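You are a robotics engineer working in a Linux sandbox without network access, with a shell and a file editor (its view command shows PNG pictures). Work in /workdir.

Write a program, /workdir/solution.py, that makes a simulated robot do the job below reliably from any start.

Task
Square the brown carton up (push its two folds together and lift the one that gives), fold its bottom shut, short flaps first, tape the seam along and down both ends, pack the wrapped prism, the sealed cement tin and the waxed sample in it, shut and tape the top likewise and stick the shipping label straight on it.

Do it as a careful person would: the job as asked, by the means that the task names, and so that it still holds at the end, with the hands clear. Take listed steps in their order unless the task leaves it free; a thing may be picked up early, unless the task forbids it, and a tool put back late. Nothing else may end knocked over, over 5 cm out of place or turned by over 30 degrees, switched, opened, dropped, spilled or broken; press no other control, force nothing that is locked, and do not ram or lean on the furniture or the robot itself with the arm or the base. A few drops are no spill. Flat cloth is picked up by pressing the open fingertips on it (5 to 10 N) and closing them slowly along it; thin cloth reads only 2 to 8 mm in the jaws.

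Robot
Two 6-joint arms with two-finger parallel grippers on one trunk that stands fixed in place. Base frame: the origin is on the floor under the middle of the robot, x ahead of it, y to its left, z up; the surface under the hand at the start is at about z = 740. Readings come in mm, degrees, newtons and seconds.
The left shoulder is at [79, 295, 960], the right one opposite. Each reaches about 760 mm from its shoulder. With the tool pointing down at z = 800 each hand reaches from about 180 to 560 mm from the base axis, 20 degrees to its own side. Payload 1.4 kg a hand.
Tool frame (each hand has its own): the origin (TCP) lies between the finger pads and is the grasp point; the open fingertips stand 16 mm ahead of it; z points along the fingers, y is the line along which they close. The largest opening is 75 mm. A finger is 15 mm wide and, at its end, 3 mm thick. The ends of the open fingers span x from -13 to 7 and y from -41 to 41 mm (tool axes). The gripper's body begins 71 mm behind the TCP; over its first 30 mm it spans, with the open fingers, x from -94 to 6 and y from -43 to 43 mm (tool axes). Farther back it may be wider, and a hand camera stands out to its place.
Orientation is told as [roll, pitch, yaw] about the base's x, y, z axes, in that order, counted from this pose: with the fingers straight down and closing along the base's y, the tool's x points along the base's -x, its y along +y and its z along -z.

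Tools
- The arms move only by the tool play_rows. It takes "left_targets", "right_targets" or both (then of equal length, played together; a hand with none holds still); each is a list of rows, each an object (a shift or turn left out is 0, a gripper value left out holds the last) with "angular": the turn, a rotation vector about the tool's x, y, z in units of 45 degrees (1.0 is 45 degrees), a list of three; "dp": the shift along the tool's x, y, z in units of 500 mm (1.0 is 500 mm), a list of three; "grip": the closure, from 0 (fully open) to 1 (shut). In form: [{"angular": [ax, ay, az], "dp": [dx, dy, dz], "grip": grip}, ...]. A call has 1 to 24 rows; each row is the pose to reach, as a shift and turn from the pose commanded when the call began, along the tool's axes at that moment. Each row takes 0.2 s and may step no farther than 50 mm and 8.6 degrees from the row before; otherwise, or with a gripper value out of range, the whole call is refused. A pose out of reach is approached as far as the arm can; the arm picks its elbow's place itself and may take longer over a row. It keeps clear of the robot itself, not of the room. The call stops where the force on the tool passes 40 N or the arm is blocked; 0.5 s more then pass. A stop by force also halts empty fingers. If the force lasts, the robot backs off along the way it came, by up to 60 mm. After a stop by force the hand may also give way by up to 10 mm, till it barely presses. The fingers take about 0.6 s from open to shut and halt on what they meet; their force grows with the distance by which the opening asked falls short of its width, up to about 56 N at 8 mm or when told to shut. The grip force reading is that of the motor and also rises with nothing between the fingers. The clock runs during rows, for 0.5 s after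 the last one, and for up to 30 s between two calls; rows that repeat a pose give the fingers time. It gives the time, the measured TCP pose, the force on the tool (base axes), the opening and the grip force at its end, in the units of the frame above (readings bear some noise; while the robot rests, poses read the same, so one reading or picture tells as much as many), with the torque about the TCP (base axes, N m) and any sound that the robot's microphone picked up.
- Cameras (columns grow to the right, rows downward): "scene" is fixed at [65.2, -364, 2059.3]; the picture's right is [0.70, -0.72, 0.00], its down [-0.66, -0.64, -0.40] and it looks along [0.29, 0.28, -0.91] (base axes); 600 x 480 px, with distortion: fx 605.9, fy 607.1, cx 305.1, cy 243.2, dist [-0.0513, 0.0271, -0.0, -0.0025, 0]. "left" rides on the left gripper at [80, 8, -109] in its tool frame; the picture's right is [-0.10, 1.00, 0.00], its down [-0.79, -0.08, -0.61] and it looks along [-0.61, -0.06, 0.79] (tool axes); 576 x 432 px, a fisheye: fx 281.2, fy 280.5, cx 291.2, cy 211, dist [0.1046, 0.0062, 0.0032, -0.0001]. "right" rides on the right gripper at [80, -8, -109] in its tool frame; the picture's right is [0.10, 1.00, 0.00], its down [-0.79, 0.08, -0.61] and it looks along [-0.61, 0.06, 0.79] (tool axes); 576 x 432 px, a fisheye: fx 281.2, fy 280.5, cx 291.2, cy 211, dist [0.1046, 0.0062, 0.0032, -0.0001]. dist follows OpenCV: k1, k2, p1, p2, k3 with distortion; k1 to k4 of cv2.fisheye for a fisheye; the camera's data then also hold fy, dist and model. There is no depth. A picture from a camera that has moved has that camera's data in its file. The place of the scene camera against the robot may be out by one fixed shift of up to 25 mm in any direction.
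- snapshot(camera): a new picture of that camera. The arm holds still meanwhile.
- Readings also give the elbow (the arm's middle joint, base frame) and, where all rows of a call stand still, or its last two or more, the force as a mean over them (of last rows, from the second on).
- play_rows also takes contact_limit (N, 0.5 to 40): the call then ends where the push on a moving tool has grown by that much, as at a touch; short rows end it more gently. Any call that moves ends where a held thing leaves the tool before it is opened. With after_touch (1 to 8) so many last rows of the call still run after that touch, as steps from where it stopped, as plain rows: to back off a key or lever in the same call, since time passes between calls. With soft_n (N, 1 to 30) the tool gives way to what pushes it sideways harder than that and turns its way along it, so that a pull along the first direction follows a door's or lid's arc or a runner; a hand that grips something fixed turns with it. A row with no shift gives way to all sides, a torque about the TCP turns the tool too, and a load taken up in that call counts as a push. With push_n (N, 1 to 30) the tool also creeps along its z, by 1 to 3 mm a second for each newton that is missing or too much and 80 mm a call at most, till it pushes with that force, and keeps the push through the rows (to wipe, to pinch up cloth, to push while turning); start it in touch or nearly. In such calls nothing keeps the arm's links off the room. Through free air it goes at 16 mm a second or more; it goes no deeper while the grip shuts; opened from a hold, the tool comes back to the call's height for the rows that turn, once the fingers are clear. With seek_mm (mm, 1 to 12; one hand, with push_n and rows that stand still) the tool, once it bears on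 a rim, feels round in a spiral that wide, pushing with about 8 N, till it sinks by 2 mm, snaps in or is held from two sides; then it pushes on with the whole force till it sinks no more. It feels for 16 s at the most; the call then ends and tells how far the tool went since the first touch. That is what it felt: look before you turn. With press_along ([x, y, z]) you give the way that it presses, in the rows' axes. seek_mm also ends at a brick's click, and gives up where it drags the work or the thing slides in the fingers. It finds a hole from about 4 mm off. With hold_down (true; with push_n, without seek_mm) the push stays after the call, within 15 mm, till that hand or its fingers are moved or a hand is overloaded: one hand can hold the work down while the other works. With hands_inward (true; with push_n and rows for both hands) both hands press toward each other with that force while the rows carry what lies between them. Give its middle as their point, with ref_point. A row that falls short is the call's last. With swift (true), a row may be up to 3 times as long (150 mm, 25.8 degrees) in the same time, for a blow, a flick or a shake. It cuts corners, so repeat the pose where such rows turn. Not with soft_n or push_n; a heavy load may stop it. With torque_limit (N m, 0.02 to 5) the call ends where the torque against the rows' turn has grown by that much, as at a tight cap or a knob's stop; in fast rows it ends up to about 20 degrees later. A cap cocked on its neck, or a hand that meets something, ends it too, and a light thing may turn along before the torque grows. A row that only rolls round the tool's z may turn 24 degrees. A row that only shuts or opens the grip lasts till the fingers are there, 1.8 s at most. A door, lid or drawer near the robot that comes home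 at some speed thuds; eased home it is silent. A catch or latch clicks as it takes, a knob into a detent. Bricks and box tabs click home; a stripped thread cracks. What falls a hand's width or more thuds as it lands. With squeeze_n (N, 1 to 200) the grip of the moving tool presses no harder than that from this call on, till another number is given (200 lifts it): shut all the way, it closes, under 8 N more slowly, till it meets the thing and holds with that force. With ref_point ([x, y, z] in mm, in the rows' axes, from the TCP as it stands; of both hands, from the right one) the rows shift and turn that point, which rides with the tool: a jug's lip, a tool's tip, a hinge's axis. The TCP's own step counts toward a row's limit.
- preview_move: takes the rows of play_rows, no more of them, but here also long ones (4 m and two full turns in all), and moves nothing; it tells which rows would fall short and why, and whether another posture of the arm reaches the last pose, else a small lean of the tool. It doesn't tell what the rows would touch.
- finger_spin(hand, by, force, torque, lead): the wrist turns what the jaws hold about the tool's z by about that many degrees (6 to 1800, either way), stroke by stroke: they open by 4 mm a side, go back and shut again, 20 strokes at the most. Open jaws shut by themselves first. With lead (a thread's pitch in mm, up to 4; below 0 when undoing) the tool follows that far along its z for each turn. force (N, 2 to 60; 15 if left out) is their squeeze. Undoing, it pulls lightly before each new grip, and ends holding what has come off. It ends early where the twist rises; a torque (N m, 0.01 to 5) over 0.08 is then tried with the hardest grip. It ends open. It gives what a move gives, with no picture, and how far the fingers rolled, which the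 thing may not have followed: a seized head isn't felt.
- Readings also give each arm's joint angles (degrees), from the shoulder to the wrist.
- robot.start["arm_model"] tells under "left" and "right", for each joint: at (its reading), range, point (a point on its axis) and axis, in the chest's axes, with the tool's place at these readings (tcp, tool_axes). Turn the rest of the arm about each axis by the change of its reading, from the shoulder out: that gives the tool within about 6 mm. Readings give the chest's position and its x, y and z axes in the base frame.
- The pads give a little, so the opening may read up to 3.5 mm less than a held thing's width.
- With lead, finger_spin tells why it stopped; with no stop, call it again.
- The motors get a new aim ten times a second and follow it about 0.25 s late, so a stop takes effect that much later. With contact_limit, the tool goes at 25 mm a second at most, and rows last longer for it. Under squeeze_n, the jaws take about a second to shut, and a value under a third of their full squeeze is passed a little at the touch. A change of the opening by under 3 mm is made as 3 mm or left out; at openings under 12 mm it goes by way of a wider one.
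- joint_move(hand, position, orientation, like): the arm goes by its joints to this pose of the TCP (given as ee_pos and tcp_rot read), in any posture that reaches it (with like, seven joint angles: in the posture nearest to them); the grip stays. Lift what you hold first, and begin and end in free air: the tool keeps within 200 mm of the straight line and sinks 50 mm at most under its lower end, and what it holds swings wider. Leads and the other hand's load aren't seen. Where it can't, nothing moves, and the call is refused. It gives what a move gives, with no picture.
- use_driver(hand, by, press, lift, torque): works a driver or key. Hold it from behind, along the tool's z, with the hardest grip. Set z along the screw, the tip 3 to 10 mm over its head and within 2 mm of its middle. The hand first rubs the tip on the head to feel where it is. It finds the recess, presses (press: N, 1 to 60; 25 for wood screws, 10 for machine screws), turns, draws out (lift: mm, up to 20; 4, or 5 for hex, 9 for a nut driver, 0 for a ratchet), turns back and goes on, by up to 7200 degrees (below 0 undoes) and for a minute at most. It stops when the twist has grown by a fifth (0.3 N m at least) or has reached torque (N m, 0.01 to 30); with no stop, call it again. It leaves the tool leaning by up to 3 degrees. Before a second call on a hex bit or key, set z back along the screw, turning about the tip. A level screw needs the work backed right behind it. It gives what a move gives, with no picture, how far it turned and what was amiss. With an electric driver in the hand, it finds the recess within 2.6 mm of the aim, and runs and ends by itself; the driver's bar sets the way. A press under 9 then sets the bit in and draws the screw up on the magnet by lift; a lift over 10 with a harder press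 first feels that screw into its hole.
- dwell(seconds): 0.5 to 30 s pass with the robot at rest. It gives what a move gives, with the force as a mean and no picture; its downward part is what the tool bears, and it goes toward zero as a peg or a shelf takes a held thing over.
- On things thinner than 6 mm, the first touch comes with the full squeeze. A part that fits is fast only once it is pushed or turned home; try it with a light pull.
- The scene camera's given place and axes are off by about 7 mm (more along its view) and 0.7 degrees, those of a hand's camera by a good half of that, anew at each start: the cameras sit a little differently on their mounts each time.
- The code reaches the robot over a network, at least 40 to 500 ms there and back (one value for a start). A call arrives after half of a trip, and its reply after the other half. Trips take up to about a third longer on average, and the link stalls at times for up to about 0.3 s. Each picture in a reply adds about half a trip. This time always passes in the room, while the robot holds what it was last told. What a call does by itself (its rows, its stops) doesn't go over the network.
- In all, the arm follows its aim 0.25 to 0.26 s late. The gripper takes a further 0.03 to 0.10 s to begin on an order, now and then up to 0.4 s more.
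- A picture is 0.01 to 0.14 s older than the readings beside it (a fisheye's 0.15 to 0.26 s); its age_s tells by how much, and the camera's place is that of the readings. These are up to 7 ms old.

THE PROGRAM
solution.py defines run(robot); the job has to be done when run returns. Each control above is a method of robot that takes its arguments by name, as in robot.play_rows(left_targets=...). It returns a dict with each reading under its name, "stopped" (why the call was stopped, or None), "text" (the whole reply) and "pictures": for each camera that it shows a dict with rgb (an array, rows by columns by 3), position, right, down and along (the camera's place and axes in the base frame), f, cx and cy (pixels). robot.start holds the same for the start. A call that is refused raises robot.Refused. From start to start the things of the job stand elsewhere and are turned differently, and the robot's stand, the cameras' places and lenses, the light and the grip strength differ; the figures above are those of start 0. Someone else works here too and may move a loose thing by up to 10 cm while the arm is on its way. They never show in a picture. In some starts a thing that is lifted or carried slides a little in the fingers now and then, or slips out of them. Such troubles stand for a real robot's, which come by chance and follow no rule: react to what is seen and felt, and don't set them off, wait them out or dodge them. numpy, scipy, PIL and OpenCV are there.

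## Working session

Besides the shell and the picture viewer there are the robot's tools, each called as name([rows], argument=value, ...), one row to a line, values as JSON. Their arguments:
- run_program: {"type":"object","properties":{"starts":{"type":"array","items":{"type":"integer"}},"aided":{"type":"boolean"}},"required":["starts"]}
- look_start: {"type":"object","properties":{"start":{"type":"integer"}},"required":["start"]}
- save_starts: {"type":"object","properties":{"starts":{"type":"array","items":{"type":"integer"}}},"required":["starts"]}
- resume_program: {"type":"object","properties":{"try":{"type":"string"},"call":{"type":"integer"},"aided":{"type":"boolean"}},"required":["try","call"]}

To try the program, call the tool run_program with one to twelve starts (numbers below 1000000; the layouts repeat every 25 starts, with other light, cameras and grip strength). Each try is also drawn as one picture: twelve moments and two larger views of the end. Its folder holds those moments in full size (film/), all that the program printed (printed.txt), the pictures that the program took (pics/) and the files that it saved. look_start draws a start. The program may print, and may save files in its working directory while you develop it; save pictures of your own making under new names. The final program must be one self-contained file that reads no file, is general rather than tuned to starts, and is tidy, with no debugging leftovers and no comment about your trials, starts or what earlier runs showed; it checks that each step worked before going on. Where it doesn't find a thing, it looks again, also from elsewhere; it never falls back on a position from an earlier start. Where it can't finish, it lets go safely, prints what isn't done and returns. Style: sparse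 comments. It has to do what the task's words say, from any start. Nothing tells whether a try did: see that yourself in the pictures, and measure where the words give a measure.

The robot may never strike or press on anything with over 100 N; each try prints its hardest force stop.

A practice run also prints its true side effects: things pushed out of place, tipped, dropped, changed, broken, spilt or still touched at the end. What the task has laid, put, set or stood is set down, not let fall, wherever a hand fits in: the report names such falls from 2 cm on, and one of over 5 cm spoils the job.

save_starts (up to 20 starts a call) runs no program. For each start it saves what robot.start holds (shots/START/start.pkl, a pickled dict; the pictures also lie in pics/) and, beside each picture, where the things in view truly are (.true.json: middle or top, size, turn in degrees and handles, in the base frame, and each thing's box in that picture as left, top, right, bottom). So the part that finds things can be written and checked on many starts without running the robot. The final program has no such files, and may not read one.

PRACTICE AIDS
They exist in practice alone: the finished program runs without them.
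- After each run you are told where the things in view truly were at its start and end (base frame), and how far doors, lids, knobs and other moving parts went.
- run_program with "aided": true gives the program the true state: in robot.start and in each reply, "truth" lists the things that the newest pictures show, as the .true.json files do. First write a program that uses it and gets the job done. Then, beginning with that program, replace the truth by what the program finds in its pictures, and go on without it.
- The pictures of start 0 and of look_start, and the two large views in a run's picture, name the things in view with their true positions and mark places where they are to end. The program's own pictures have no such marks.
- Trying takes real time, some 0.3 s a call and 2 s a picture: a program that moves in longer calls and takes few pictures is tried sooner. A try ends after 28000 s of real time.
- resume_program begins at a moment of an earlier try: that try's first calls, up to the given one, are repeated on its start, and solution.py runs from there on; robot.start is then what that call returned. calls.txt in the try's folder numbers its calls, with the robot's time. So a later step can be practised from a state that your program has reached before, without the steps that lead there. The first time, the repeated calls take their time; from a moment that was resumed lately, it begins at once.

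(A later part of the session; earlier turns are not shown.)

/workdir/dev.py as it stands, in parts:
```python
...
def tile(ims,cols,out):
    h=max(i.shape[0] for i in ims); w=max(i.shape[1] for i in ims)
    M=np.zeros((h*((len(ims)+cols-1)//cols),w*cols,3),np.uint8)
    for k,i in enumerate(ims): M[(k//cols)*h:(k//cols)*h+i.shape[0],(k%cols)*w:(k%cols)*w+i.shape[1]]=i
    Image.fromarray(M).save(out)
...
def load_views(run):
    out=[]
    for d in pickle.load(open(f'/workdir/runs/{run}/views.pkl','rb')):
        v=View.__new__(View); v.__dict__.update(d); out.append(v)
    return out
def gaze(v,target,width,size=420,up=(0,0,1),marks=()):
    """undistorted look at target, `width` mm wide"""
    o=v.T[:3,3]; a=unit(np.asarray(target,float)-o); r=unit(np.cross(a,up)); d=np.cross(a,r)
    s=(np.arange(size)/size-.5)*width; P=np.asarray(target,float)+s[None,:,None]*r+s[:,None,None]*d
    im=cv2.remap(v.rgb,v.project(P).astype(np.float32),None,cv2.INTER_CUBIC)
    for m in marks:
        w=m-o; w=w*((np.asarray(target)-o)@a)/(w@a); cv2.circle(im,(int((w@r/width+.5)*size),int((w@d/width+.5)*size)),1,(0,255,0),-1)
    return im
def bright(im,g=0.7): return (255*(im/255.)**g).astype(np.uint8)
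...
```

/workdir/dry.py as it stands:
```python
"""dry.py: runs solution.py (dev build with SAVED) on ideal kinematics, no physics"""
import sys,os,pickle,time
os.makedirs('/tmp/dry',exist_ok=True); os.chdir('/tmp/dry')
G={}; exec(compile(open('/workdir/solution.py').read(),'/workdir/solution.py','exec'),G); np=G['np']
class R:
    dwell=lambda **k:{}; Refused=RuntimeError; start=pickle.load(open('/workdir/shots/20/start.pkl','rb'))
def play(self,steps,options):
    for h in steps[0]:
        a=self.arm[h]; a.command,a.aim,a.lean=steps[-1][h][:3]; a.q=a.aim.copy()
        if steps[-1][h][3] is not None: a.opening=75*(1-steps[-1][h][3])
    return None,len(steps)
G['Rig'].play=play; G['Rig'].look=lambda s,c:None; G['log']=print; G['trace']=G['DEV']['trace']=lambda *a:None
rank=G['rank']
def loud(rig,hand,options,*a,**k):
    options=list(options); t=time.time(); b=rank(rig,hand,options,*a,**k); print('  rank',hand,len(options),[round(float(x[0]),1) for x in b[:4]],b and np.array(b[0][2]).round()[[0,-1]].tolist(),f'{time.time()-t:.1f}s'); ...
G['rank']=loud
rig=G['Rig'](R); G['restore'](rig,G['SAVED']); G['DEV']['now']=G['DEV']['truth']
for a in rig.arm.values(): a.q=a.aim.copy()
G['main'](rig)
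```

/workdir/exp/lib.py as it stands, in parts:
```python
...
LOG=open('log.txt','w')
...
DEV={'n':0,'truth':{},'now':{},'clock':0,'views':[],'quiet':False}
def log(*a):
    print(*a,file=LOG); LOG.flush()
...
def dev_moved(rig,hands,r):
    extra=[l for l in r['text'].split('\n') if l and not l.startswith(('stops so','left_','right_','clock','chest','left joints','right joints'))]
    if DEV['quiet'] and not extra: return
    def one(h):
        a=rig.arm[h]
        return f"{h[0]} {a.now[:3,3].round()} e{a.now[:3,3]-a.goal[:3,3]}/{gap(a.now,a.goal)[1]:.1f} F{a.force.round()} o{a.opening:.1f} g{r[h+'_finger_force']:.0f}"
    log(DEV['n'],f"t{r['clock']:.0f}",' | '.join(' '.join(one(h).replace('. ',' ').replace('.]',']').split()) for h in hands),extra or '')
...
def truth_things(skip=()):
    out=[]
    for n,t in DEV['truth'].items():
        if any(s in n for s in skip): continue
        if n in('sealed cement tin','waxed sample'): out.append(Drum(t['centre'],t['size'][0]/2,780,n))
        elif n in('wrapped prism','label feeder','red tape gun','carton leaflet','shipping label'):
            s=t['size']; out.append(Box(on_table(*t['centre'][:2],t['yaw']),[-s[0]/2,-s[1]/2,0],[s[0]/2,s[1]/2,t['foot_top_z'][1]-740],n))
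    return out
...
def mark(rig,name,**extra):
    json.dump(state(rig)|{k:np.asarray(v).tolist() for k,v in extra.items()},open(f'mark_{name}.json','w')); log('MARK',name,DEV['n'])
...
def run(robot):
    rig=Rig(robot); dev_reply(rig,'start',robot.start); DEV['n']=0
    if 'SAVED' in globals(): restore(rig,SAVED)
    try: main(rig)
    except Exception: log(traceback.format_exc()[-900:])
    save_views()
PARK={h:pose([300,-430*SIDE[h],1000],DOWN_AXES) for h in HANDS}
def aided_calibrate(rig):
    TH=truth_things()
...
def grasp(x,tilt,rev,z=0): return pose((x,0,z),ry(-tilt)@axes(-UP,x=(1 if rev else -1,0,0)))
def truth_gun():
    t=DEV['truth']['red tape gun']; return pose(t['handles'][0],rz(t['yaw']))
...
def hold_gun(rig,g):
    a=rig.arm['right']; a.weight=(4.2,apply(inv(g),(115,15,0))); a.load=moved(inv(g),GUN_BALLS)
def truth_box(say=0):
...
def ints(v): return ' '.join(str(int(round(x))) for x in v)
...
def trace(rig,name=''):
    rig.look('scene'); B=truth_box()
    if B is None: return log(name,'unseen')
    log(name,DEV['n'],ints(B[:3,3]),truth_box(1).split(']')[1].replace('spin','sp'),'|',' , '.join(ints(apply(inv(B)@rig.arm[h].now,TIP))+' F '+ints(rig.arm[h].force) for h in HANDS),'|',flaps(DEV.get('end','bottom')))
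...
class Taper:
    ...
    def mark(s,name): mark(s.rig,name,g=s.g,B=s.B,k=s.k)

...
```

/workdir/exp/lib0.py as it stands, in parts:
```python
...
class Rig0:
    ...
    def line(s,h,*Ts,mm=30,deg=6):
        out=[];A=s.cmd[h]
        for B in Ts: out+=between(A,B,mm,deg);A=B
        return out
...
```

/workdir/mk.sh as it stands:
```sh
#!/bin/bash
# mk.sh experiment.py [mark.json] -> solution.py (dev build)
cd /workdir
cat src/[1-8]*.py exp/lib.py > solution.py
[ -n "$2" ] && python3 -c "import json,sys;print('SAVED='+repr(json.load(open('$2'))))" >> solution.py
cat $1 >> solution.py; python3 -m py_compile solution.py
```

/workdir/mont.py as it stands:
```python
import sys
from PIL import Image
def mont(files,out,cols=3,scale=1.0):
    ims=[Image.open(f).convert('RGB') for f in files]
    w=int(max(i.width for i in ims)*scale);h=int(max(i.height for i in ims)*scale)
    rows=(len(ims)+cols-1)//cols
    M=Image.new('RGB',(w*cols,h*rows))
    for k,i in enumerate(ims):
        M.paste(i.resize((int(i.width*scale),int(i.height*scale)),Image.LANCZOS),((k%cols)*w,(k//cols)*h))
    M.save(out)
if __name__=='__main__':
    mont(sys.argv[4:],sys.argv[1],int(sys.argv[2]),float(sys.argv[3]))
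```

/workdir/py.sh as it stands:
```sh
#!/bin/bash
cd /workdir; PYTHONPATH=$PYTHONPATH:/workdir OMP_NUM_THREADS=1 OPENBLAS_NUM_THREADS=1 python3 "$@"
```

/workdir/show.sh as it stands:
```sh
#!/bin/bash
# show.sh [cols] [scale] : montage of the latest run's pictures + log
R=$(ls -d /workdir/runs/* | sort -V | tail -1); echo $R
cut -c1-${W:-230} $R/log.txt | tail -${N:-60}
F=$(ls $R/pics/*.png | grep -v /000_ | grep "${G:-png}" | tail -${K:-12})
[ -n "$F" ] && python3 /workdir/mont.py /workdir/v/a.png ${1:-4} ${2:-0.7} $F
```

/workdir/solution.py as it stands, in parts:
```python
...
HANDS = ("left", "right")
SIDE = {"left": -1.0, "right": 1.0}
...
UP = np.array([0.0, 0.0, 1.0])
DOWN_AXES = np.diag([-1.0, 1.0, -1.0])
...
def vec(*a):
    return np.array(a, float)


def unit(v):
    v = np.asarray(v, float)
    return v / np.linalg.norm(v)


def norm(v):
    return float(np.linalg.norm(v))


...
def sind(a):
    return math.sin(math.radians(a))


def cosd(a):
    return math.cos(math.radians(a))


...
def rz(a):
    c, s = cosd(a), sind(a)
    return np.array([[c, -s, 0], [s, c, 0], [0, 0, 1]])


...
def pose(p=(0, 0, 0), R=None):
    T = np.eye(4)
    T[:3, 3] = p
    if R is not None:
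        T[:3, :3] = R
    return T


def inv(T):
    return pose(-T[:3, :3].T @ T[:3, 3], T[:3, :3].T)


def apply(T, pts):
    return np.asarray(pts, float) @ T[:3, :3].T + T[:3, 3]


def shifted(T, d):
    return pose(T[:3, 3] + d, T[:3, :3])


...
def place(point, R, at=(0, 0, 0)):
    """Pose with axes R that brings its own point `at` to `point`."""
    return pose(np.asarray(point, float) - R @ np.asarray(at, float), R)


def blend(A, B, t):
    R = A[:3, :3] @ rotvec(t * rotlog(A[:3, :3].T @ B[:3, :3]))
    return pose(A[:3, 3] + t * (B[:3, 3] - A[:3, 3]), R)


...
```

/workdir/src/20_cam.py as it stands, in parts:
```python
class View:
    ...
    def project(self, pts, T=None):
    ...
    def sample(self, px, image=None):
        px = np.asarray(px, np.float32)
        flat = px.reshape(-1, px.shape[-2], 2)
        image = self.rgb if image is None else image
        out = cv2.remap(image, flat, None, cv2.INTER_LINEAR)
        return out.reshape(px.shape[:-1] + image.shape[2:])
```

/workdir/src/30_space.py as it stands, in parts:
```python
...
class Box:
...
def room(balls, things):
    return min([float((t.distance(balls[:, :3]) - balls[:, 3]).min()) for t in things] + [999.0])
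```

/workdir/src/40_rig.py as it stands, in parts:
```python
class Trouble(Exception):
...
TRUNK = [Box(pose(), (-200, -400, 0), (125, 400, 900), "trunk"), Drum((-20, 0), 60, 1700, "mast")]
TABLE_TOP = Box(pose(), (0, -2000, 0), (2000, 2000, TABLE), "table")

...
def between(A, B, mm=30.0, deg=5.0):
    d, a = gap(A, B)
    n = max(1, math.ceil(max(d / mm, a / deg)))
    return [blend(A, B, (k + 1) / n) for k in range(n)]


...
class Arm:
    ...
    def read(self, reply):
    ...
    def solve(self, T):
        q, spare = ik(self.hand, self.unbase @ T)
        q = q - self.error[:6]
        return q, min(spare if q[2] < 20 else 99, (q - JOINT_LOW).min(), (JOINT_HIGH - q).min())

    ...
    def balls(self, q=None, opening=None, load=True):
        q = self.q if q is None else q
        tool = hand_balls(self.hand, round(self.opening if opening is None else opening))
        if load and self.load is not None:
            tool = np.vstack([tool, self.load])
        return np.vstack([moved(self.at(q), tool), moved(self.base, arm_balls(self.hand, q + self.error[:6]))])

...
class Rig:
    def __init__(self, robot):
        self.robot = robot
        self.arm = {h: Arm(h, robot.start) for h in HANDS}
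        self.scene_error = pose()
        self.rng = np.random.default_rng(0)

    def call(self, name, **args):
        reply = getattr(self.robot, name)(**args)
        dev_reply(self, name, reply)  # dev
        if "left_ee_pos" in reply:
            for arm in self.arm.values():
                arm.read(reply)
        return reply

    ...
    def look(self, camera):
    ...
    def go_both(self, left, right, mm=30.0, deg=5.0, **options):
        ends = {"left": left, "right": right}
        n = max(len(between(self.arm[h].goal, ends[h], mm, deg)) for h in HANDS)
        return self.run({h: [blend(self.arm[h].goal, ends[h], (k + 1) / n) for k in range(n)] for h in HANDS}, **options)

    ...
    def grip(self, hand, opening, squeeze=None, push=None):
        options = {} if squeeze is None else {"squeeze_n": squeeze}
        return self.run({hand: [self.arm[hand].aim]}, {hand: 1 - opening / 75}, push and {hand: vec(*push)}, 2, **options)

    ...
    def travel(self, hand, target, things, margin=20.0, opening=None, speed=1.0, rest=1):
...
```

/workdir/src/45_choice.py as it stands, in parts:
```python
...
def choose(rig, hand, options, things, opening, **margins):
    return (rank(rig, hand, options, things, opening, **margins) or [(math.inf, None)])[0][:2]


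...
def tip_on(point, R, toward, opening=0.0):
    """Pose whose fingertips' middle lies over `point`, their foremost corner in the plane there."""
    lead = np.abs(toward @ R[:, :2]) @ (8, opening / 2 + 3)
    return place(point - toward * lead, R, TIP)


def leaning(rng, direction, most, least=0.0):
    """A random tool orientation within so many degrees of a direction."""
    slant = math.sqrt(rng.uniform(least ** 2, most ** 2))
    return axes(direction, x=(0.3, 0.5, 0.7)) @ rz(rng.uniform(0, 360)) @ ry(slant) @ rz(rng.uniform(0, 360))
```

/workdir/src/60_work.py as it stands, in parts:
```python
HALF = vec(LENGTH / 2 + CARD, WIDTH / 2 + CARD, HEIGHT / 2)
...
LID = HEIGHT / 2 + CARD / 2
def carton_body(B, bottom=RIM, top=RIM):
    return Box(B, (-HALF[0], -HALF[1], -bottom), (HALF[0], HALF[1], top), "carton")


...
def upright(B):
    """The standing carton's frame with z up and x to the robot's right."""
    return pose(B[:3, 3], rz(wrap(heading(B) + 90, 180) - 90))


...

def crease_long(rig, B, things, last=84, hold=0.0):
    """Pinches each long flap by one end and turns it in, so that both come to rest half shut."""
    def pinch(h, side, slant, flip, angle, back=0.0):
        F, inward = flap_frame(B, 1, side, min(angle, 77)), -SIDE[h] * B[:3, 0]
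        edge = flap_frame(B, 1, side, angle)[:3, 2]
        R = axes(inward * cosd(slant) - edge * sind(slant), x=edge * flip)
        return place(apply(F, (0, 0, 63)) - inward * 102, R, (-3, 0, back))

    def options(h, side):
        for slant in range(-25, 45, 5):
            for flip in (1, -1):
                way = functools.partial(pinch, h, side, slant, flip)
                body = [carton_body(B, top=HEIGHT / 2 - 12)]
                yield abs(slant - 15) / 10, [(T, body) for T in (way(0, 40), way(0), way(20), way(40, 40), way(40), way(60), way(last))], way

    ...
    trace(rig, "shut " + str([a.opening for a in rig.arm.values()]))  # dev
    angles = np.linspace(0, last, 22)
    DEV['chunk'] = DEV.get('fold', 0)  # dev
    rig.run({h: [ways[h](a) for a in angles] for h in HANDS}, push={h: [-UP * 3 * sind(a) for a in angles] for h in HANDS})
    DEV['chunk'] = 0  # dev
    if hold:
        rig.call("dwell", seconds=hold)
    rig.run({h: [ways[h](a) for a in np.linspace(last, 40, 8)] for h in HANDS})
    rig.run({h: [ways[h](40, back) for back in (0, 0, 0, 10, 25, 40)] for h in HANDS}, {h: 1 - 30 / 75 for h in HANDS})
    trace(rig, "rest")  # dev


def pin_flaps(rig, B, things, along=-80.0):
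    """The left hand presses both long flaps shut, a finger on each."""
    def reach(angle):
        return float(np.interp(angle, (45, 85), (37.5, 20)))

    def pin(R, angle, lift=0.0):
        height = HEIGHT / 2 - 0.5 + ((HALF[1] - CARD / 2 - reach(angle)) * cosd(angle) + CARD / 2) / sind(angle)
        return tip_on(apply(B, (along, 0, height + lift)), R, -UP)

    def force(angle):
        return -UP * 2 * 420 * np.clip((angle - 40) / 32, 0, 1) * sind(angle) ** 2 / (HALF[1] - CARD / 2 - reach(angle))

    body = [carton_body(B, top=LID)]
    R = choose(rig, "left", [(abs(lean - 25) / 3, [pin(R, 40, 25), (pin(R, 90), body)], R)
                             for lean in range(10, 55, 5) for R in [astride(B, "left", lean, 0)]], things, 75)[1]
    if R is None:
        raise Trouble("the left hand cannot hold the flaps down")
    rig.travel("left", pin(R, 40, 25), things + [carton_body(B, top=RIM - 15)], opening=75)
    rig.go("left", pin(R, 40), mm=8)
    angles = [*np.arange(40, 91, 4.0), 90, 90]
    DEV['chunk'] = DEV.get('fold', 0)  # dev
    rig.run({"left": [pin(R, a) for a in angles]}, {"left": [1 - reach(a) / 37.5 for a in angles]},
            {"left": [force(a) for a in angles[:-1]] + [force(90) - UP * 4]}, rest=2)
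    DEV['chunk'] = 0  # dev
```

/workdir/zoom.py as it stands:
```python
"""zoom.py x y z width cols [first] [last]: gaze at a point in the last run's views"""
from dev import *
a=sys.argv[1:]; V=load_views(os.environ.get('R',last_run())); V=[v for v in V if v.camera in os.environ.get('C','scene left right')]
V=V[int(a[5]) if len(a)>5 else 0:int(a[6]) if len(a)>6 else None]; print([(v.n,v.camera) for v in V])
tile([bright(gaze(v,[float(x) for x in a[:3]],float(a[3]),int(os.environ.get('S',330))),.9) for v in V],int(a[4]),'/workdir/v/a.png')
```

resume_program(try="082_start20", call=180, aided=true)

```text
start 20: the program ran to its end; ended at 356 s after 12 calls; force stops 0; side effects: ship gun is still touched; picture: runs/084_start20/film.png
truly, at the start (base frame, mm): brown carton middle [463.0, -23.0, 742.0], turned -74.0 degrees; wrapped prism middle [385.0, 274.0, 760.0], turned -79.0 degrees; brown carton inside top [420.0, -35.0, 818.0], turned -74.0 degrees; sealed cement tin middle [476.0, 202.0, 760.0], turned -155.0 degrees; waxed sample middle [526.0, 292.0, 760.0], turned -165.0 degrees; shipping label middle [624.0, 200.0, 815.0], turned -95.0 degrees; brown carton left bottom flap middle [371.0, -13.0, 748.0], turned to 0.0 degrees (shut 90.0, open 0.0); brown carton front bottom flap middle [377.0, -48.0, 742.0], turned to 0.0 degrees (shut 90.0, open 0.0); brown carton left wall middle [453.0, 11.0, 748.0], turned to 2.0 degrees (shut 90.0, open 0.0); brown carton back bottom flap middle [419.0, -191.0, 751.0], turned to 0.0 degrees (shut 90.0, open 0.0); brown carton back wall middle [505.0, -167.0, 751.0], turned to 178.0 degrees (shut 90.0, open 0.0); brown carton left top flap middle [534.0, 35.0, 748.0], turned to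 0.0 degrees (shut 90.0, open 0.0); brown carton front top flap middle [548.0, 2.0, 742.0], turned to 0.0 degrees (shut 90.0, open 0.0); label feeder middle [650.0, 198.0, 777.0], turned -95.0 degrees; brown carton back top flap middle [590.0, -142.0, 751.0], turned to 0.0 degrees (shut 90.0, open 0.0)
truly, at the end (base frame, mm): brown carton middle [358.0, -81.0, 866.0], turned -93.0 degrees; wrapped prism middle [385.0, 274.0, 760.0], turned -79.0 degrees; brown carton inside top [434.0, -85.0, 911.0], turned -93.0 degrees; sealed cement tin middle [476.0, 202.0, 760.0], turned -155.0 degrees; waxed sample middle [526.0, 292.0, 760.0], turned -165.0 degrees; shipping label middle [624.0, 200.0, 815.0], turned -95.0 degrees; red tape gun middle [438.0, 142.0, 1063.0], turned -89.0 degrees; brown carton left bottom flap middle [438.0, -12.0, 913.0], turned to 90.0 degrees (shut 90.0, open 0.0); brown carton left wall middle [440.0, 26.0, 866.0], turned to 89.5 degrees (shut 90.0, open 0.0); brown carton left top flap middle [440.0, 25.0, 782.0], turned to 1.2 degrees (shut 90.0, open 0.0); brown carton front bottom flap middle [396.0, -83.0, 917.0], turned to 89.9 degrees (shut 90.0, open 0.0); brown carton back bottom flap middle [473.0, -88.0, 917.0], turned to 90.3 degrees (shut 90.0, open 0.0); label feeder middle [650.0, 198.0, 777.0], turned -95.0 degrees; brown carton back wall middle [511.0, -90.0, 866.0], turned to 90.5 degrees (shut 90.0, open 0.0); brown carton front top flap middle [358.0, -81.0, 778.0], turned to 0.2 degrees (shut 90.0, open 0.0); brown carton right bottom flap middle [431.0, -159.0, 913.0], turned to 90.0 degrees (shut 90.0, open 0.0)
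truly, parts that move: brown carton left bottom flap turns from 90 (shut) to 0 (open) degrees: 0 at the start, 0 to 90 on the way, 90 at the end; brown carton front bottom flap turns from 90 (shut) to 0 (open) degrees: 0 at the start, 0 to 89.9 on the way, 89.9 at the end; brown carton left wall turns from 90 (shut) to 0 (open) degrees: 2 at the start, 2 to 89.6 on the way, 89.5 at the end; brown carton back bottom flap turns from 90 (shut) to 0 (open) degrees: 0 at the start, 0 to 90.3 on the way, 90.3 at the end; brown carton back wall turns from 90 (shut) to 0 (open) degrees: 178 at the start, 90.4 to 178 on the way, 90.5 at the end; brown carton left top flap turns from 90 (shut) to 0 (open) degrees: 0 at the start, 0 to 1.2 on the way, 1.2 at the end; brown carton front top flap turns from 90 (shut) to 0 (open) degrees: 0 at the start, 0 to 0.2 on the way, 0.2 at the end; brown carton back top flap turns from 90 (shut) to 0 (open) degrees: 0 at the start, 0 to 0 on the way, 0 at the end
```

```bash
cd /workdir && G=xx ./show.sh; C=left S=380 ./py.sh zoom.py 440 45 895 170 4
```

```text
/workdir/runs/084_start20
!! spare right -3.9 [ 68.   80.7  13.5  -3.8 160.9 -62.5]
c 183 roller 126 -1 -6 psi 30 F -2 1 -4 hdl 313 -2 142 true ['322 3 134'] box [435.7 -62.8 866.4] yaw -92.6 spin -180.0 tip 0.0 th 89.6 90 90 90 90 []
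d 186 roller 95 6 -63 psi 23 F 7 -2 -5 hdl 299 -6 60 true ['307 0 49'] box [434.5 -85.6 866.4] yaw -92.8 spin -180.0 tip 0.0 th 89.5 90 90 90 90 []
187 t352 r [ 451 183 1030] e[-2.1 3.3 -4.5]/0.3 F[ 2 5 -3] o22.0 g53 ['heard: snap']
e 189 roller 162 2 -54 psi 55 F 5 -2 -3 hdl 270 2 159 true ['279 9 152'] box [434.5 -85.6 866.4] yaw -92.8 spin -180.0 tip 0.0 th 89.5 90 90 90 90 []
f 192 roller 222 1 -3 psi 80 F 5 -2 -3 hdl 230 1 235 true ['238 7 233'] box [434.5 -85.6 866.4] yaw -92.8 spin -180.0 tip 0.0 th 89.5 90 90 90 90 []
[(182, 'left'), (185, 'left'), (188, 'left'), (191, 'left')]
```

View /workdir/v/a.png

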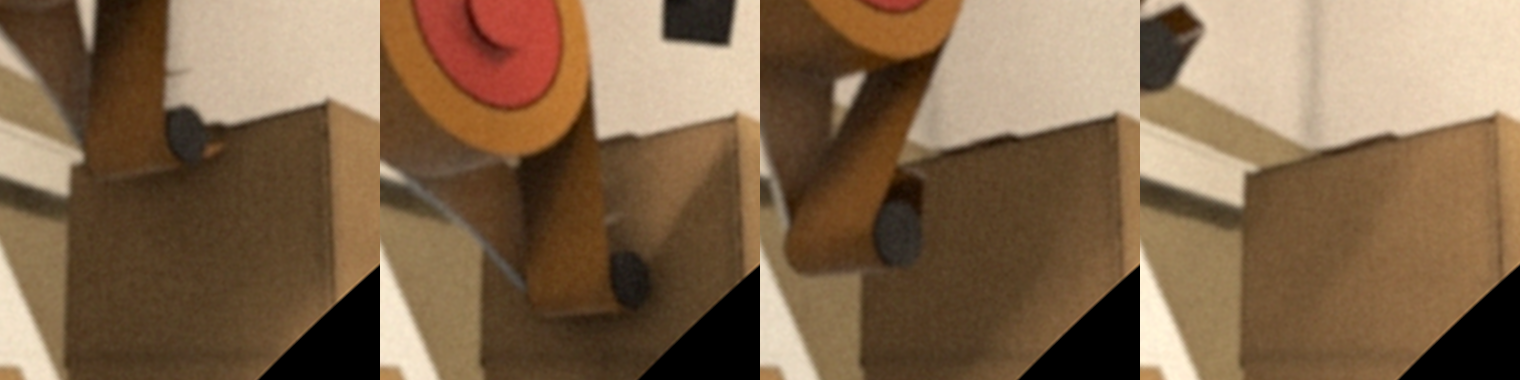

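```bash
cd /workdir && cat > /tmp/a.py <<'EOF'
from dev import *
V=load_views('084_start20'); v=V[-1]
tile([bright(gaze(v,(434,-85,920),330,500),.9),bright(gaze(v,(428,-198,905),120,500),.9)],2,'v/a.png')
print(v.sample(v.project(np.array([[(432,-120,920),(480,-120,920),(385,-120,920)]]))))
EOF
./py.sh /tmp/a.py
```

```text
[[[191 111  41]
  [175 123  74]
  [198 143  85]]]
```

View /workdir/v/a.png

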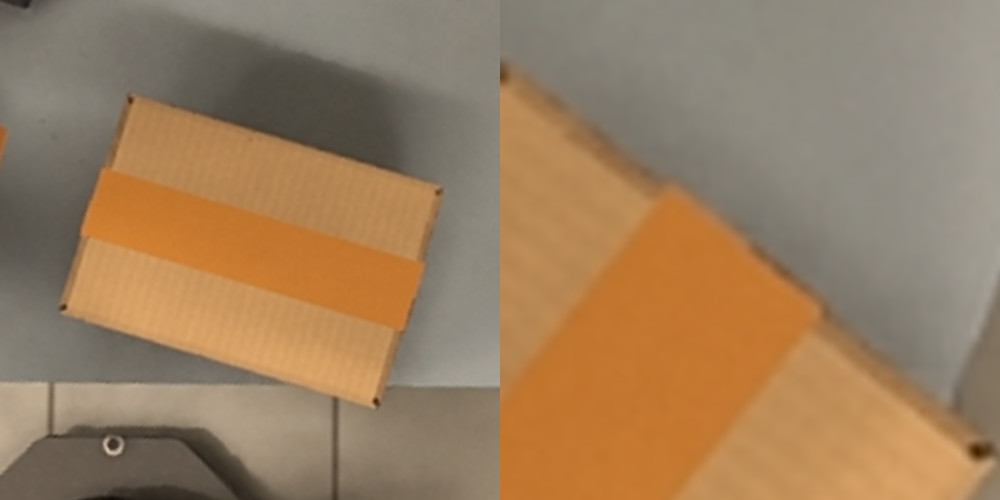

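```bash
cd /workdir && cp src/60_work.py exp/old2_60_work.py && python3 - <<'EOF'
s=open('src/60_work.py').read()
a=s.index("    rig.run({h: [ways[h](40, back) for back in")
b=s.index("def pin_flaps")
s=s[:a]+'''
    def let_go(h, D):
        rig.run({h: [D @ ways[h](40, back) for back in (0, 0, 0, 10, 25, 40)]}, {h: 1 - 30 / 75})

    let_go("right", pose())
    rig.travel("right", PARK["right"], things + [carton_body(B)])
    rig.run({"left": [T @ inv(B) @ ways["left"](40) for T in between(B, goal, 8, 3)]}, rest=2)
    let_go("left", goal @ inv(B))
    trace(rig, "rest")  # dev


'''+s[b:]
s=s.replace("def crease_long(rig, B, things, last=84, hold=0.0):","def crease_long(rig, B, goal, things, last=84, hold=0.0):")
s=s.replace("way(40), way(60), way(last))], way","way(40), way(60), way(last), way(60), way(40))] + [\n                    blend(B, goal, t) @ inv(B) @ way(40, back) for t, back in ((0.2, 0), (0.6, 0), (1, 0), (1, 40))], way")
s=s.replace("def pin_flaps(rig, B, things, along=-80.0):","def pin_flaps(rig, B, things, along=-25.0):").replace("(37.5, 20)))","(37.5, 24)))")
open('src/60_work.py','w').write(s)
s=open('exp/lib.py').read()
s=s.replace("PARK={h:pose([300,-430*SIDE[h],1000],DOWN_AXES) for h in HANDS}\n","")
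open('exp/lib.py','w').write(s)
s=open('src/40_rig.py').read()
s=s.replace('TABLE_TOP = Box','PARK = {h: pose((300, -430 * SIDE[h], 1000), DOWN_AXES) for h in HANDS}\nTABLE_TOP = Box')
s=s.replace("""        if "left_ee_pos" in reply:
            for arm""","""        for line in re.findall(r"heard: (.*)", reply["text"]):
            self.heard += line.split(", ")
        if "left_ee_pos" in reply:
            for arm""").replace("        self.rng = np.random.default_rng(0)\n","        self.rng = np.random.default_rng(0)\n        self.heard = []\n")
open('src/40_rig.py','w').write(s)
EOF
cat > src/70_tape.py <<'EOF'


# The tape gun's frame: its origin in the handle, x toward the roller, z up as it lies.
ROLLER = vec(236, -35, 0)
ROLLER_RADIUS = 12.0
GUN_BALLS = np.array([(x, 0, 0, 19) for x in (-50, -20, 10, 40, 65)]
                     + [(128 + 30 * cosd(t), 26 + 30 * sind(t), 0, 33) for t in range(0, 360, 45)]
                     + [(x, y, z, 15) for x, y in ((236, -35), (215, -20), (190, -15)) for z in (-15, 15)], float)
END = HALF[0] + ROLLER_RADIUS
TAIL = 60.0


class Stroke:
    """The gun's way over the seam. A step is the roller's x and z, the gun's slope, and its push along x and z."""

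    def __init__(self, rig, B, grasp):
        self.rig, self.arm, self.grasp = rig, rig.arm["right"], grasp
        self.S = B @ pose((0, 0, LID), rz(180))
        self.step = vec(-END - 30, -TAIL, 92, 0, 0)

    def hand(self, x, z, slope):
        R = np.column_stack([(-cosd(slope), 0, -sind(slope)), (-sind(slope), 0, cosd(slope)), (0, 1, 0)])
        return self.S @ place((x, 0, z), R, ROLLER) @ self.grasp

    def wrench(self, step):
        force, T = self.S[:3, 0] * step[3] + UP * step[4], self.hand(*step[:3])
        return np.r_[force, np.cross(apply(T @ inv(self.grasp), ROLLER) - T[:3, 3], force) / 1000]

    def roller(self):
        return apply(inv(self.S) @ self.arm.now @ inv(self.grasp), ROLLER)

    def learn(self, off):
        """Takes note that the roller truly lies so far from where it is reckoned."""
        self.grasp = pose(-(self.grasp @ inv(self.arm.now) @ self.S)[:3, :3] @ off) @ self.grasp

    def go(self, *keys, mm=7.0, rest=1):
        steps = []
        for key in map(np.array, keys):
            d = key - self.step
            steps += list(np.linspace(self.step, key, 1 + max(1, math.ceil(max(norm(d[:2]) / mm, abs(d[2]) / 3, norm(d[3:]) / 2))))[1:])
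            self.step = key
        if self.rig.run({"right": [self.hand(*s[:3]) for s in steps]}, push={"right": [self.wrench(s) for s in steps]}, rest=rest):
            raise Trouble("the tape gun was stopped")
        log("   gun", DEV['n'], ints(self.step), "at", ints(self.roller()), "F", ints(self.arm.force @ self.S[:3, :3]))  # dev

    def bulk(self, *keys):
        return [self.arm.bulk(self.arm.solve(self.hand(*key))[0]) for key in keys]


def steadying(rig, stroke, things):
    """Where the left hand can wait for the gun to pass, and then hold the carton down."""
    S = stroke.S
    passing, ending = stroke.bulk((-55, 12, 85), (-10, 12, 72), (35, 12, 58)), stroke.bulk((85, 12, 42), (END, -TAIL, 36), (END + 20, -TAIL, 60))
    body = [Box(S, (-HALF[0], -HALF[1], -200), (HALF[0], HALF[1], 0))]

    def options():
        for _ in range(250):
            R = leaning(rig.rng, unit(S[:3, 1] * 0.4 - UP), 30)
            x, y = rig.rng.uniform(-20, 30), rig.rng.uniform(-55, -25)
            T = tip_on(apply(S, (x, y, 0)), R, -UP)
            wait = shifted(T, UP * 25 + S[:3, 1] * (-105 - y))
            if room(rig.arm["left"].balls(rig.arm["left"].solve(wait)[0], 0), passing) > 20:
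                yield 10 * (1 + R[2, 2]) - x / 15 - y / 8, [wait, (T, body)], (wait, T, passing)
    return choose(rig, "left", options(), things + ending, 0, clear=30, least=12)


def tape_seam(rig, B, grasp, things):
    stroke, left = Stroke(rig, B, grasp), rig.arm["left"]
    closed = things + [carton_body(B, top=LID)]
    cost, (wait, hold, passing) = steadying(rig, stroke, things)
    log("steady", cost)  # dev
    pin_flaps(rig, B, things)
    trace(rig, "pin")  # dev
    rig.travel("right", stroke.hand(*stroke.step[:3]), closed, speed=0.7)
    stroke.go((-END, -TAIL, 92, 0, 0), (-END, -TAIL, 92, 6, 0), rest=3)
    stroke.learn(vec(-END - stroke.roller()[0], 0, 0))
    stroke.go((-END, -TAIL, 92, 6, 0), (-END, -8, 92, 6, 1), (-END, 2, 92, 4, 1), (-END + 6, 13, 91, 2, 0), (-102, 13, 90, 1, 0), mm=5)
    stroke.go((-94, 12, 90, 2, -4), (-85, 12, 89, 2, -7), (-55, 12, 85, 2, -7))
    trace(rig, "on"); rig.look("left")  # dev
    rig.run({"left": [left.aim] * 3}, push={"left": [-UP * 12, -UP * 6, UP * 0]})
    rig.go("left", shifted(left.goal, UP * 25 + stroke.S[:3, 0] * 20))
    rig.travel("left", wait, closed, opening=0)
    trace(rig, "free")  # dev
    stroke.go((85, 12, 42, 2, -7))
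    rig.go("left", shifted(hold, UP * 20))
    rig.go("left", hold, mm=7)
    rig.run({"left": [hold] * 4}, push={"left": [-UP * f for f in (4, 8, 13, 18)]})
    trace(rig, "held"); mark(rig, "held", g=stroke.grasp, B=B, k=stroke.step, hold=hold, wait=wait)  # dev
    finish_seam(rig, stroke, hold, wait)


def finish_seam(rig, stroke, hold, wait):
    stroke.go((102, 12, 38, 2, -6), (112, 13, 36, 0, 0), (END, 10, 36, 0, 0), (END + 2, -12, 36, 0, 0), mm=5)
    stroke.go((END, -14, 36, -6, 0))
    stroke.go((END, -TAIL, 36, -6, -1), mm=5)
    trace(rig, "down")  # dev
    stroke.go((END, -TAIL, 60, -5, 0))
    stroke.go((END, -TAIL, 60, 0, 0), (END + 30, -TAIL, 60, 0, 0))
    trace(rig, "cut")  # dev
    rig.run({"left": [hold] * 3}, push={"left": [-UP * 12, -UP * 6, UP * 0]})
    rig.go("left", shifted(hold, UP * 20), wait)
EOF
cat > exp/e28.py <<'EOF'
def main(rig):
    DEV['quiet']=True; rig.look('scene'); B=upright(truth_box()); TH=truth_things()
    rig.go_both(*[shifted(rig.arm[h].goal,UP*70) for h in HANDS])
    goal=pose((480,-60,B[2,3]),rz(-30))
    crease_long(rig,B,goal,TH,84,5); mark(rig,'long'); B=goal if 'DRY' in DEV else upright(truth_box())
    h='right'; a=rig.arm[h]; G=truth_gun(); g=grasp(55,0,1,-8)
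    rig.travel(h,shifted(G@g,UP*70),TH+[carton_body(B)],opening=50); rig.go(h,G@g,mm=10); rig.grip(h,0); log(a.opening)
    hold_gun(rig,g); rig.go(h,shifted(a.goal,UP*100),mm=12); TH=truth_things(('gun',)); mark(rig,'gun',g=g,B=B,G=G)
    tape_seam(rig,B,g,TH); mark(rig,'taped',g=g,B=B,G=G)
EOF
sed -i "s/^G\['main'\](rig)/G['DEV']['DRY']=1; G['main'](rig)/; s/dwell=lambda \*\*k:{}/dwell=lambda **k:{'text':''}/" dry.py
./mk.sh exp/e28.py runs/066_start20/mark_short.json && ./py.sh dry.py
```

```text
  rank left 28 [27.3] [[11.0, 9.0, 147.0, -74.0, 12.0, 4.0], [60.0, 8.0, 157.0, -81.0, 123.0, 42.0]] 0.0s
  rank right 28 [] [] 0.0s
  rank left 28 [] [] 0.0s
  rank right 28 [] [] 0.0s
crease [('left', np.float64(27.3), ('left', array([-0., -1., -0.]), 0, -1)), ('right', inf, None)]Traceback (most recent call last):
  File "/workdir/dry.py", line 19, in <module>
    G['DEV']['DRY']=1; G['main'](rig)
                       ~~~~~~~~~^^^^^
  File "/workdir/solution.py", line 1589, in main
    crease_long(rig,B,goal,TH,84,5); mark(rig,'long'); B=goal if 'DRY' in DEV else upright(truth_box())
    ~~~~~~~~~~~^^^^^^^^^^^^^^^^^^^^
  File "/workdir/solution.py", line 1251, in crease_long
    raise Trouble("the long flaps are out of reach")
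Trouble: the long flaps are out of reach
```

```bash
cd /workdir && sed -i 's/for t, back in ((0.2, 0), (0.6, 0), (1, 0), (1, 40))\], way/for t, back in ((0.2, 0), (0.6, 0), (1, 0), (1, 40)) if h == "left"], way/' src/60_work.py && ./mk.sh exp/e28.py runs/066_start20/mark_short.json && ./py.sh dry.py | cut -c1-150
```

```text
  rank left 28 [27.3] [[11.0, 9.0, 147.0, -74.0, 12.0, 4.0], [60.0, 8.0, 157.0, -81.0, 123.0, 42.0]] 0.0s
  rank right 28 [7.6] [[-7.0, 45.0, 61.0, 83.0, 36.0, 81.0], [-3.0, 20.0, 117.0, 6.0, 34.0, 88.0]] 0.0s
  rank left 28 [] [] 0.0s
  rank right 28 [] [] 0.0s
crease [('left', np.float64(27.3), ('left', array([-0., -1., -0.]), 0, -1)), ('right', np.float64(7.6), ('right', array([0., 1., 0.]), 35, 1))]
MARK long 116
0.0
MARK gun 116
  rank left 163 [8.7] [[22.0, 43.0, 54.0, 52.0, 55.0, -52.0], [32.0, 40.0, 66.0, 37.0, 59.0, -42.0]] 0.0s
steady 8.718720504244327
  rank left 9 [3.3] [[45.0, 31.0, 62.0, 48.0, 100.0, 14.0], [45.0, 30.0, 79.0, 31.0, 100.0, 15.0]] 0.0s
   gun 116 -126 -60 92 6 0 at -126 1 -60 F -1 0 -1
   gun 116 -102 13 90 1 0 at -103 1 13 F -1 0 -1
   gun 116 -55 12 85 2 -7 at -56 1 12 F -1 0 -1
   gun 116 85 12 42 2 -7 at 84 0 12 F -1 0 -1
MARK held 116
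   gun 116 128 -12 36 0 0 at 127 0 -12 F -1 0 -1
   gun 116 126 -14 36 -6 0 at 127 0 -14 F -1 0 -1
   gun 116 126 -60 36 -6 -1 at 127 0 -60 F -1 0 -1
   gun 116 126 -60 60 -5 0 at 126 0 -60 F -1 0 -1
   gun 116 156 -60 60 0 0 at 154 0 -60 F -1 0 -1
MARK taped 116
```

```bash
cd /workdir && python3 - <<'EOF'
s=open('exp/lib.py').read()
s=s.replace("    if DEV['quiet'] and not extra: return\n","    if DEV['quiet'] and not extra: return\n    if DEV['quiet'] and all(l.startswith('heard') for l in extra): return print(extra[0],end=' ',file=LOG)\n")
open('exp/lib.py','w').write(s)
EOF
./mk.sh exp/e28.py runs/066_start20/mark_short.json
```

```text
(no output)
```

resume_program(try="066_start20", call=115, aided=true)

```text
start 20: the program ran to its end; ended at 356 s after 52 calls; force stops 0; side effects: ship gun is still touched; ship carton front bottom is still touched; picture: runs/085_start20/film.png
truly, at the start (base frame, mm): brown carton middle [463.0, -23.0, 742.0], turned -74.0 degrees; wrapped prism middle [385.0, 274.0, 760.0], turned -79.0 degrees; brown carton inside top [420.0, -35.0, 818.0], turned -74.0 degrees; sealed cement tin middle [476.0, 202.0, 760.0], turned -155.0 degrees; waxed sample middle [526.0, 292.0, 760.0], turned -165.0 degrees; shipping label middle [624.0, 200.0, 815.0], turned -95.0 degrees; brown carton left bottom flap middle [371.0, -13.0, 748.0], turned to 0.0 degrees (shut 90.0, open 0.0); brown carton front bottom flap middle [377.0, -48.0, 742.0], turned to 0.0 degrees (shut 90.0, open 0.0); brown carton left wall middle [453.0, 11.0, 748.0], turned to 2.0 degrees (shut 90.0, open 0.0); brown carton back bottom flap middle [419.0, -191.0, 751.0], turned to 0.0 degrees (shut 90.0, open 0.0); brown carton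 back wall middle [505.0, -167.0, 751.0], turned to 178.0 degrees (shut 90.0, open 0.0); brown carton left top flap middle [534.0, 35.0, 748.0], turned to 0.0 degrees (shut 90.0, open 0.0); brown carton front top flap middle [548.0, 2.0, 742.0], turned to 0.0 degrees (shut 90.0, open 0.0); label feeder middle [650.0, 198.0, 777.0], turned -95.0 degrees; brown carton back top flap middle [590.0, -142.0, 751.0], turned to 0.0 degrees (shut 90.0, open 0.0)
truly, at the end (base frame, mm): brown carton middle [281.0, -60.0, 865.0], turned -28.0 degrees; wrapped prism middle [385.0, 274.0, 760.0], turned -79.0 degrees; brown carton inside top [315.0, 8.0, 911.0], turned -28.0 degrees; waxed sample middle [526.0, 292.0, 760.0], turned -165.0 degrees; shipping label middle [624.0, 200.0, 815.0], turned -95.0 degrees; red tape gun middle [300.0, 21.0, 959.0], turned -47.0 degrees; brown carton back bottom flap middle [348.0, 57.0, 952.0], turned to 27.8 degrees (shut 90.0, open 0.0); brown carton left bottom flap middle [251.0, 40.0, 899.0], turned to 110.3 degrees (shut 90.0, open 0.0); brown carton front bottom flap middle [292.0, -35.0, 942.0], turned to 48.0 degrees (shut 90.0, open 0.0); brown carton left wall middle [220.0, 59.0, 865.0], turned to 87.3 degrees (shut 90.0, open 0.0); brown carton back wall middle [358.0, 73.0, 868.0], turned to 92.7 degrees (shut 90.0, open 0.0); brown carton right bottom flap middle [387.0, -28.0, 901.0], turned to 111.6 degrees (shut 90.0, open 0.0); brown carton right wall middle [418.0, -45.0, 868.0], turned to 87.3 degrees (shut 90.0, open 0.0); brown carton left top flap middle [223.0, 59.0, 780.0], turned to 1.2 degrees (shut 90.0, open 0.0); brown carton front top flap middle [283.0, -59.0, 777.0], turned to 1.0 degrees (shut 90.0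, open 0.0); label feeder middle [650.0, 198.0, 777.0], turned -95.0 degrees
truly, parts that move: brown carton left bottom flap turns from 90 (shut) to 0 (open) degrees: 0 at the start, 0 to 123.7 on the way, 110.3 at the end; brown carton front bottom flap turns from 90 (shut) to 0 (open) degrees: 0 at the start, -1.5 to 71.5 on the way, 48 at the end; brown carton left wall turns from 90 (shut) to 0 (open) degrees: 2 at the start, 2 to 92.7 on the way, 87.3 at the end; brown carton back bottom flap turns from 90 (shut) to 0 (open) degrees: 0 at the start, -0.5 to 73.4 on the way, 27.8 at the end; brown carton back wall turns from 90 (shut) to 0 (open) degrees: 178 at the start, 87.3 to 178 on the way, 92.7 at the end; brown carton left top flap turns from 90 (shut) to 0 (open) degrees: 0 at the start, 0 to 1.2 on the way, 1.2 at the end; brown carton front top flap turns from 90 (shut) to 0 (open) degrees: 0 at the start, -0.3 to 1.7 on the way, 1 at the end; brown carton back top flap turns from 90 (shut) to 0 (open) degrees: 0 at the start, 0 to 4 on the way, 0.6 at the end
```

```bash
cd /workdir && K=8 W=170 ./show.sh 4 0.6
```

```text
/workdir/runs/085_start20
crease [('left', np.float64(27.3), ('left', array([-0., -1., -0.]), 0, -1)), ('right', np.float64(7.6), ('right', array([0., 1., 0.]), 35, 1))]
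at 122 433 -62 866  yaw -91.8 sp -179.9 tip -0.0 th 90.5 | -87 77 -112 F -2 1 1 , 91 -78 -101 F 4 -1 0 | 87 88 -2 0
shut [2.7, 2.7] 124 434 -62 867  yaw -91.8 sp 179.9 tip 0.0 th 90.2 | -87 78 -112 F -1 1 1 , 91 -77 -101 F 2 -1 0 | 87 88 0 0
rest 132 479 -65 866  yaw -31.3 sp 180.0 tip -0.0 th 89.0 | -126 34 -95 F 1 -1 -1 , 37 402 -118 F -1 0 -1 | 87 88 40 38
MARK long 132
22.0
MARK gun 136
steady 9.86595165249234
137 t294 l [282 -25 903] e[-52.6 -27.2 -15.5]/41.9 F[ 0 1 -1] o74.9 g0 ["left hand out of reach, approached as far as the arm can: row 10 (row 10: the arm would meet the 
pin 141 478 -69 866  yaw -29.9 sp -180.0 tip 0.0 th 89.6 | -70 75 -28 F -2 3 6 , 207 472 25 F 1 0 -6 | 87 122 37 38
   gun 145 -126 -60 92 6 0 at -125 1 -63 F -8 -2 -4
   gun 146 -102 13 90 1 0 at -91 2 8 F -3 -2 -3
   gun 147 -55 12 85 2 -7 at -17 21 -32 F -3 -2 -3
on 148 472 -70 866  yaw -30.1 sp -180.0 tip -0.0 th 92.7 | -66 73 -26 F -1 2 6 , 67 -31 -197 F 4 1 -3 | 117 124 37 38
free 153 462 -69 866  yaw -29.5 sp 180.0 tip -0.0 th 87.7 | -32 -49 -148 F -2 0 0 , 75 -34 -196 F 3 0 -4 | 108 88 33 38
   gun 154 85 12 42 2 -7 at 120 43 -66 F 0 0 -2
157 t343 l [421 -74 988] e[-82.3 -35.8 53.9]/36.2 F[-2 2 4] o0.0 g40 ['left hand out of reach, approached as far as the arm can: row 3 (row 3: the arm would meet the othe
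held 158 348 -7 867  yaw -26.7 sp -179.5 tip 0.6 th 87.4 | 106 40 -118 F -2 2 4 , -66 -32 -128 F 0 0 -5 | 97 101 36 37
MARK held 158
159 t344 r [295 37 996] e[ 28.9 -37.1 -44.1]/21.6 F[-0 -0 -5] o22.0 g53 ['right hand out of reach, approached as far as the arm can: row 1 (row 1: the arm would meet the 
   gun 159 128 -12 36 0 0 at 124 54 -79 F 0 0 -5
160 t345 r [296 36 996] e[ 27.8 -36.5 -42.5]/21.4 F[-4 1 -3] o22.0 g53 ['right hand out of reach, approached as far as the arm can: row 2 (row 2: the arm would meet the o
   gun 160 126 -14 36 -6 0 at 123 54 -79 F 4 1 -3
   gun 161 126 -60 36 -6 -1 at 125 35 -92 F 0 -1 2
down 162 342 -11 868  yaw -26.8 sp -177.4 tip 3.0 th 88.1 | 112 27 -100 F -2 2 5 , -66 -45 -116 F 0 0 2 | 105 106 53 22
163 t350 r [311 35 983] e[-13 -3.6 -49.8]/11.5 F[-4 2 -4] o22.0 g53 ['right hand out of reach, approached as far as the arm can: row 4 (row 4: the arm would meet the othe
   gun 163 126 -60 60 -5 0 at 123 38 -102 F 5 0 -4
   gun 164 156 -60 60 0 0 at 167 43 -105 F -3 -4 -3
cut 165 322 4 867  yaw -27.9 sp -179.3 tip 0.8 th 87.2 | 130 34 -92 F -1 1 1 , -54 -38 -117 F 4 2 -3 | 112 110 49 28
MARK taped 167
```

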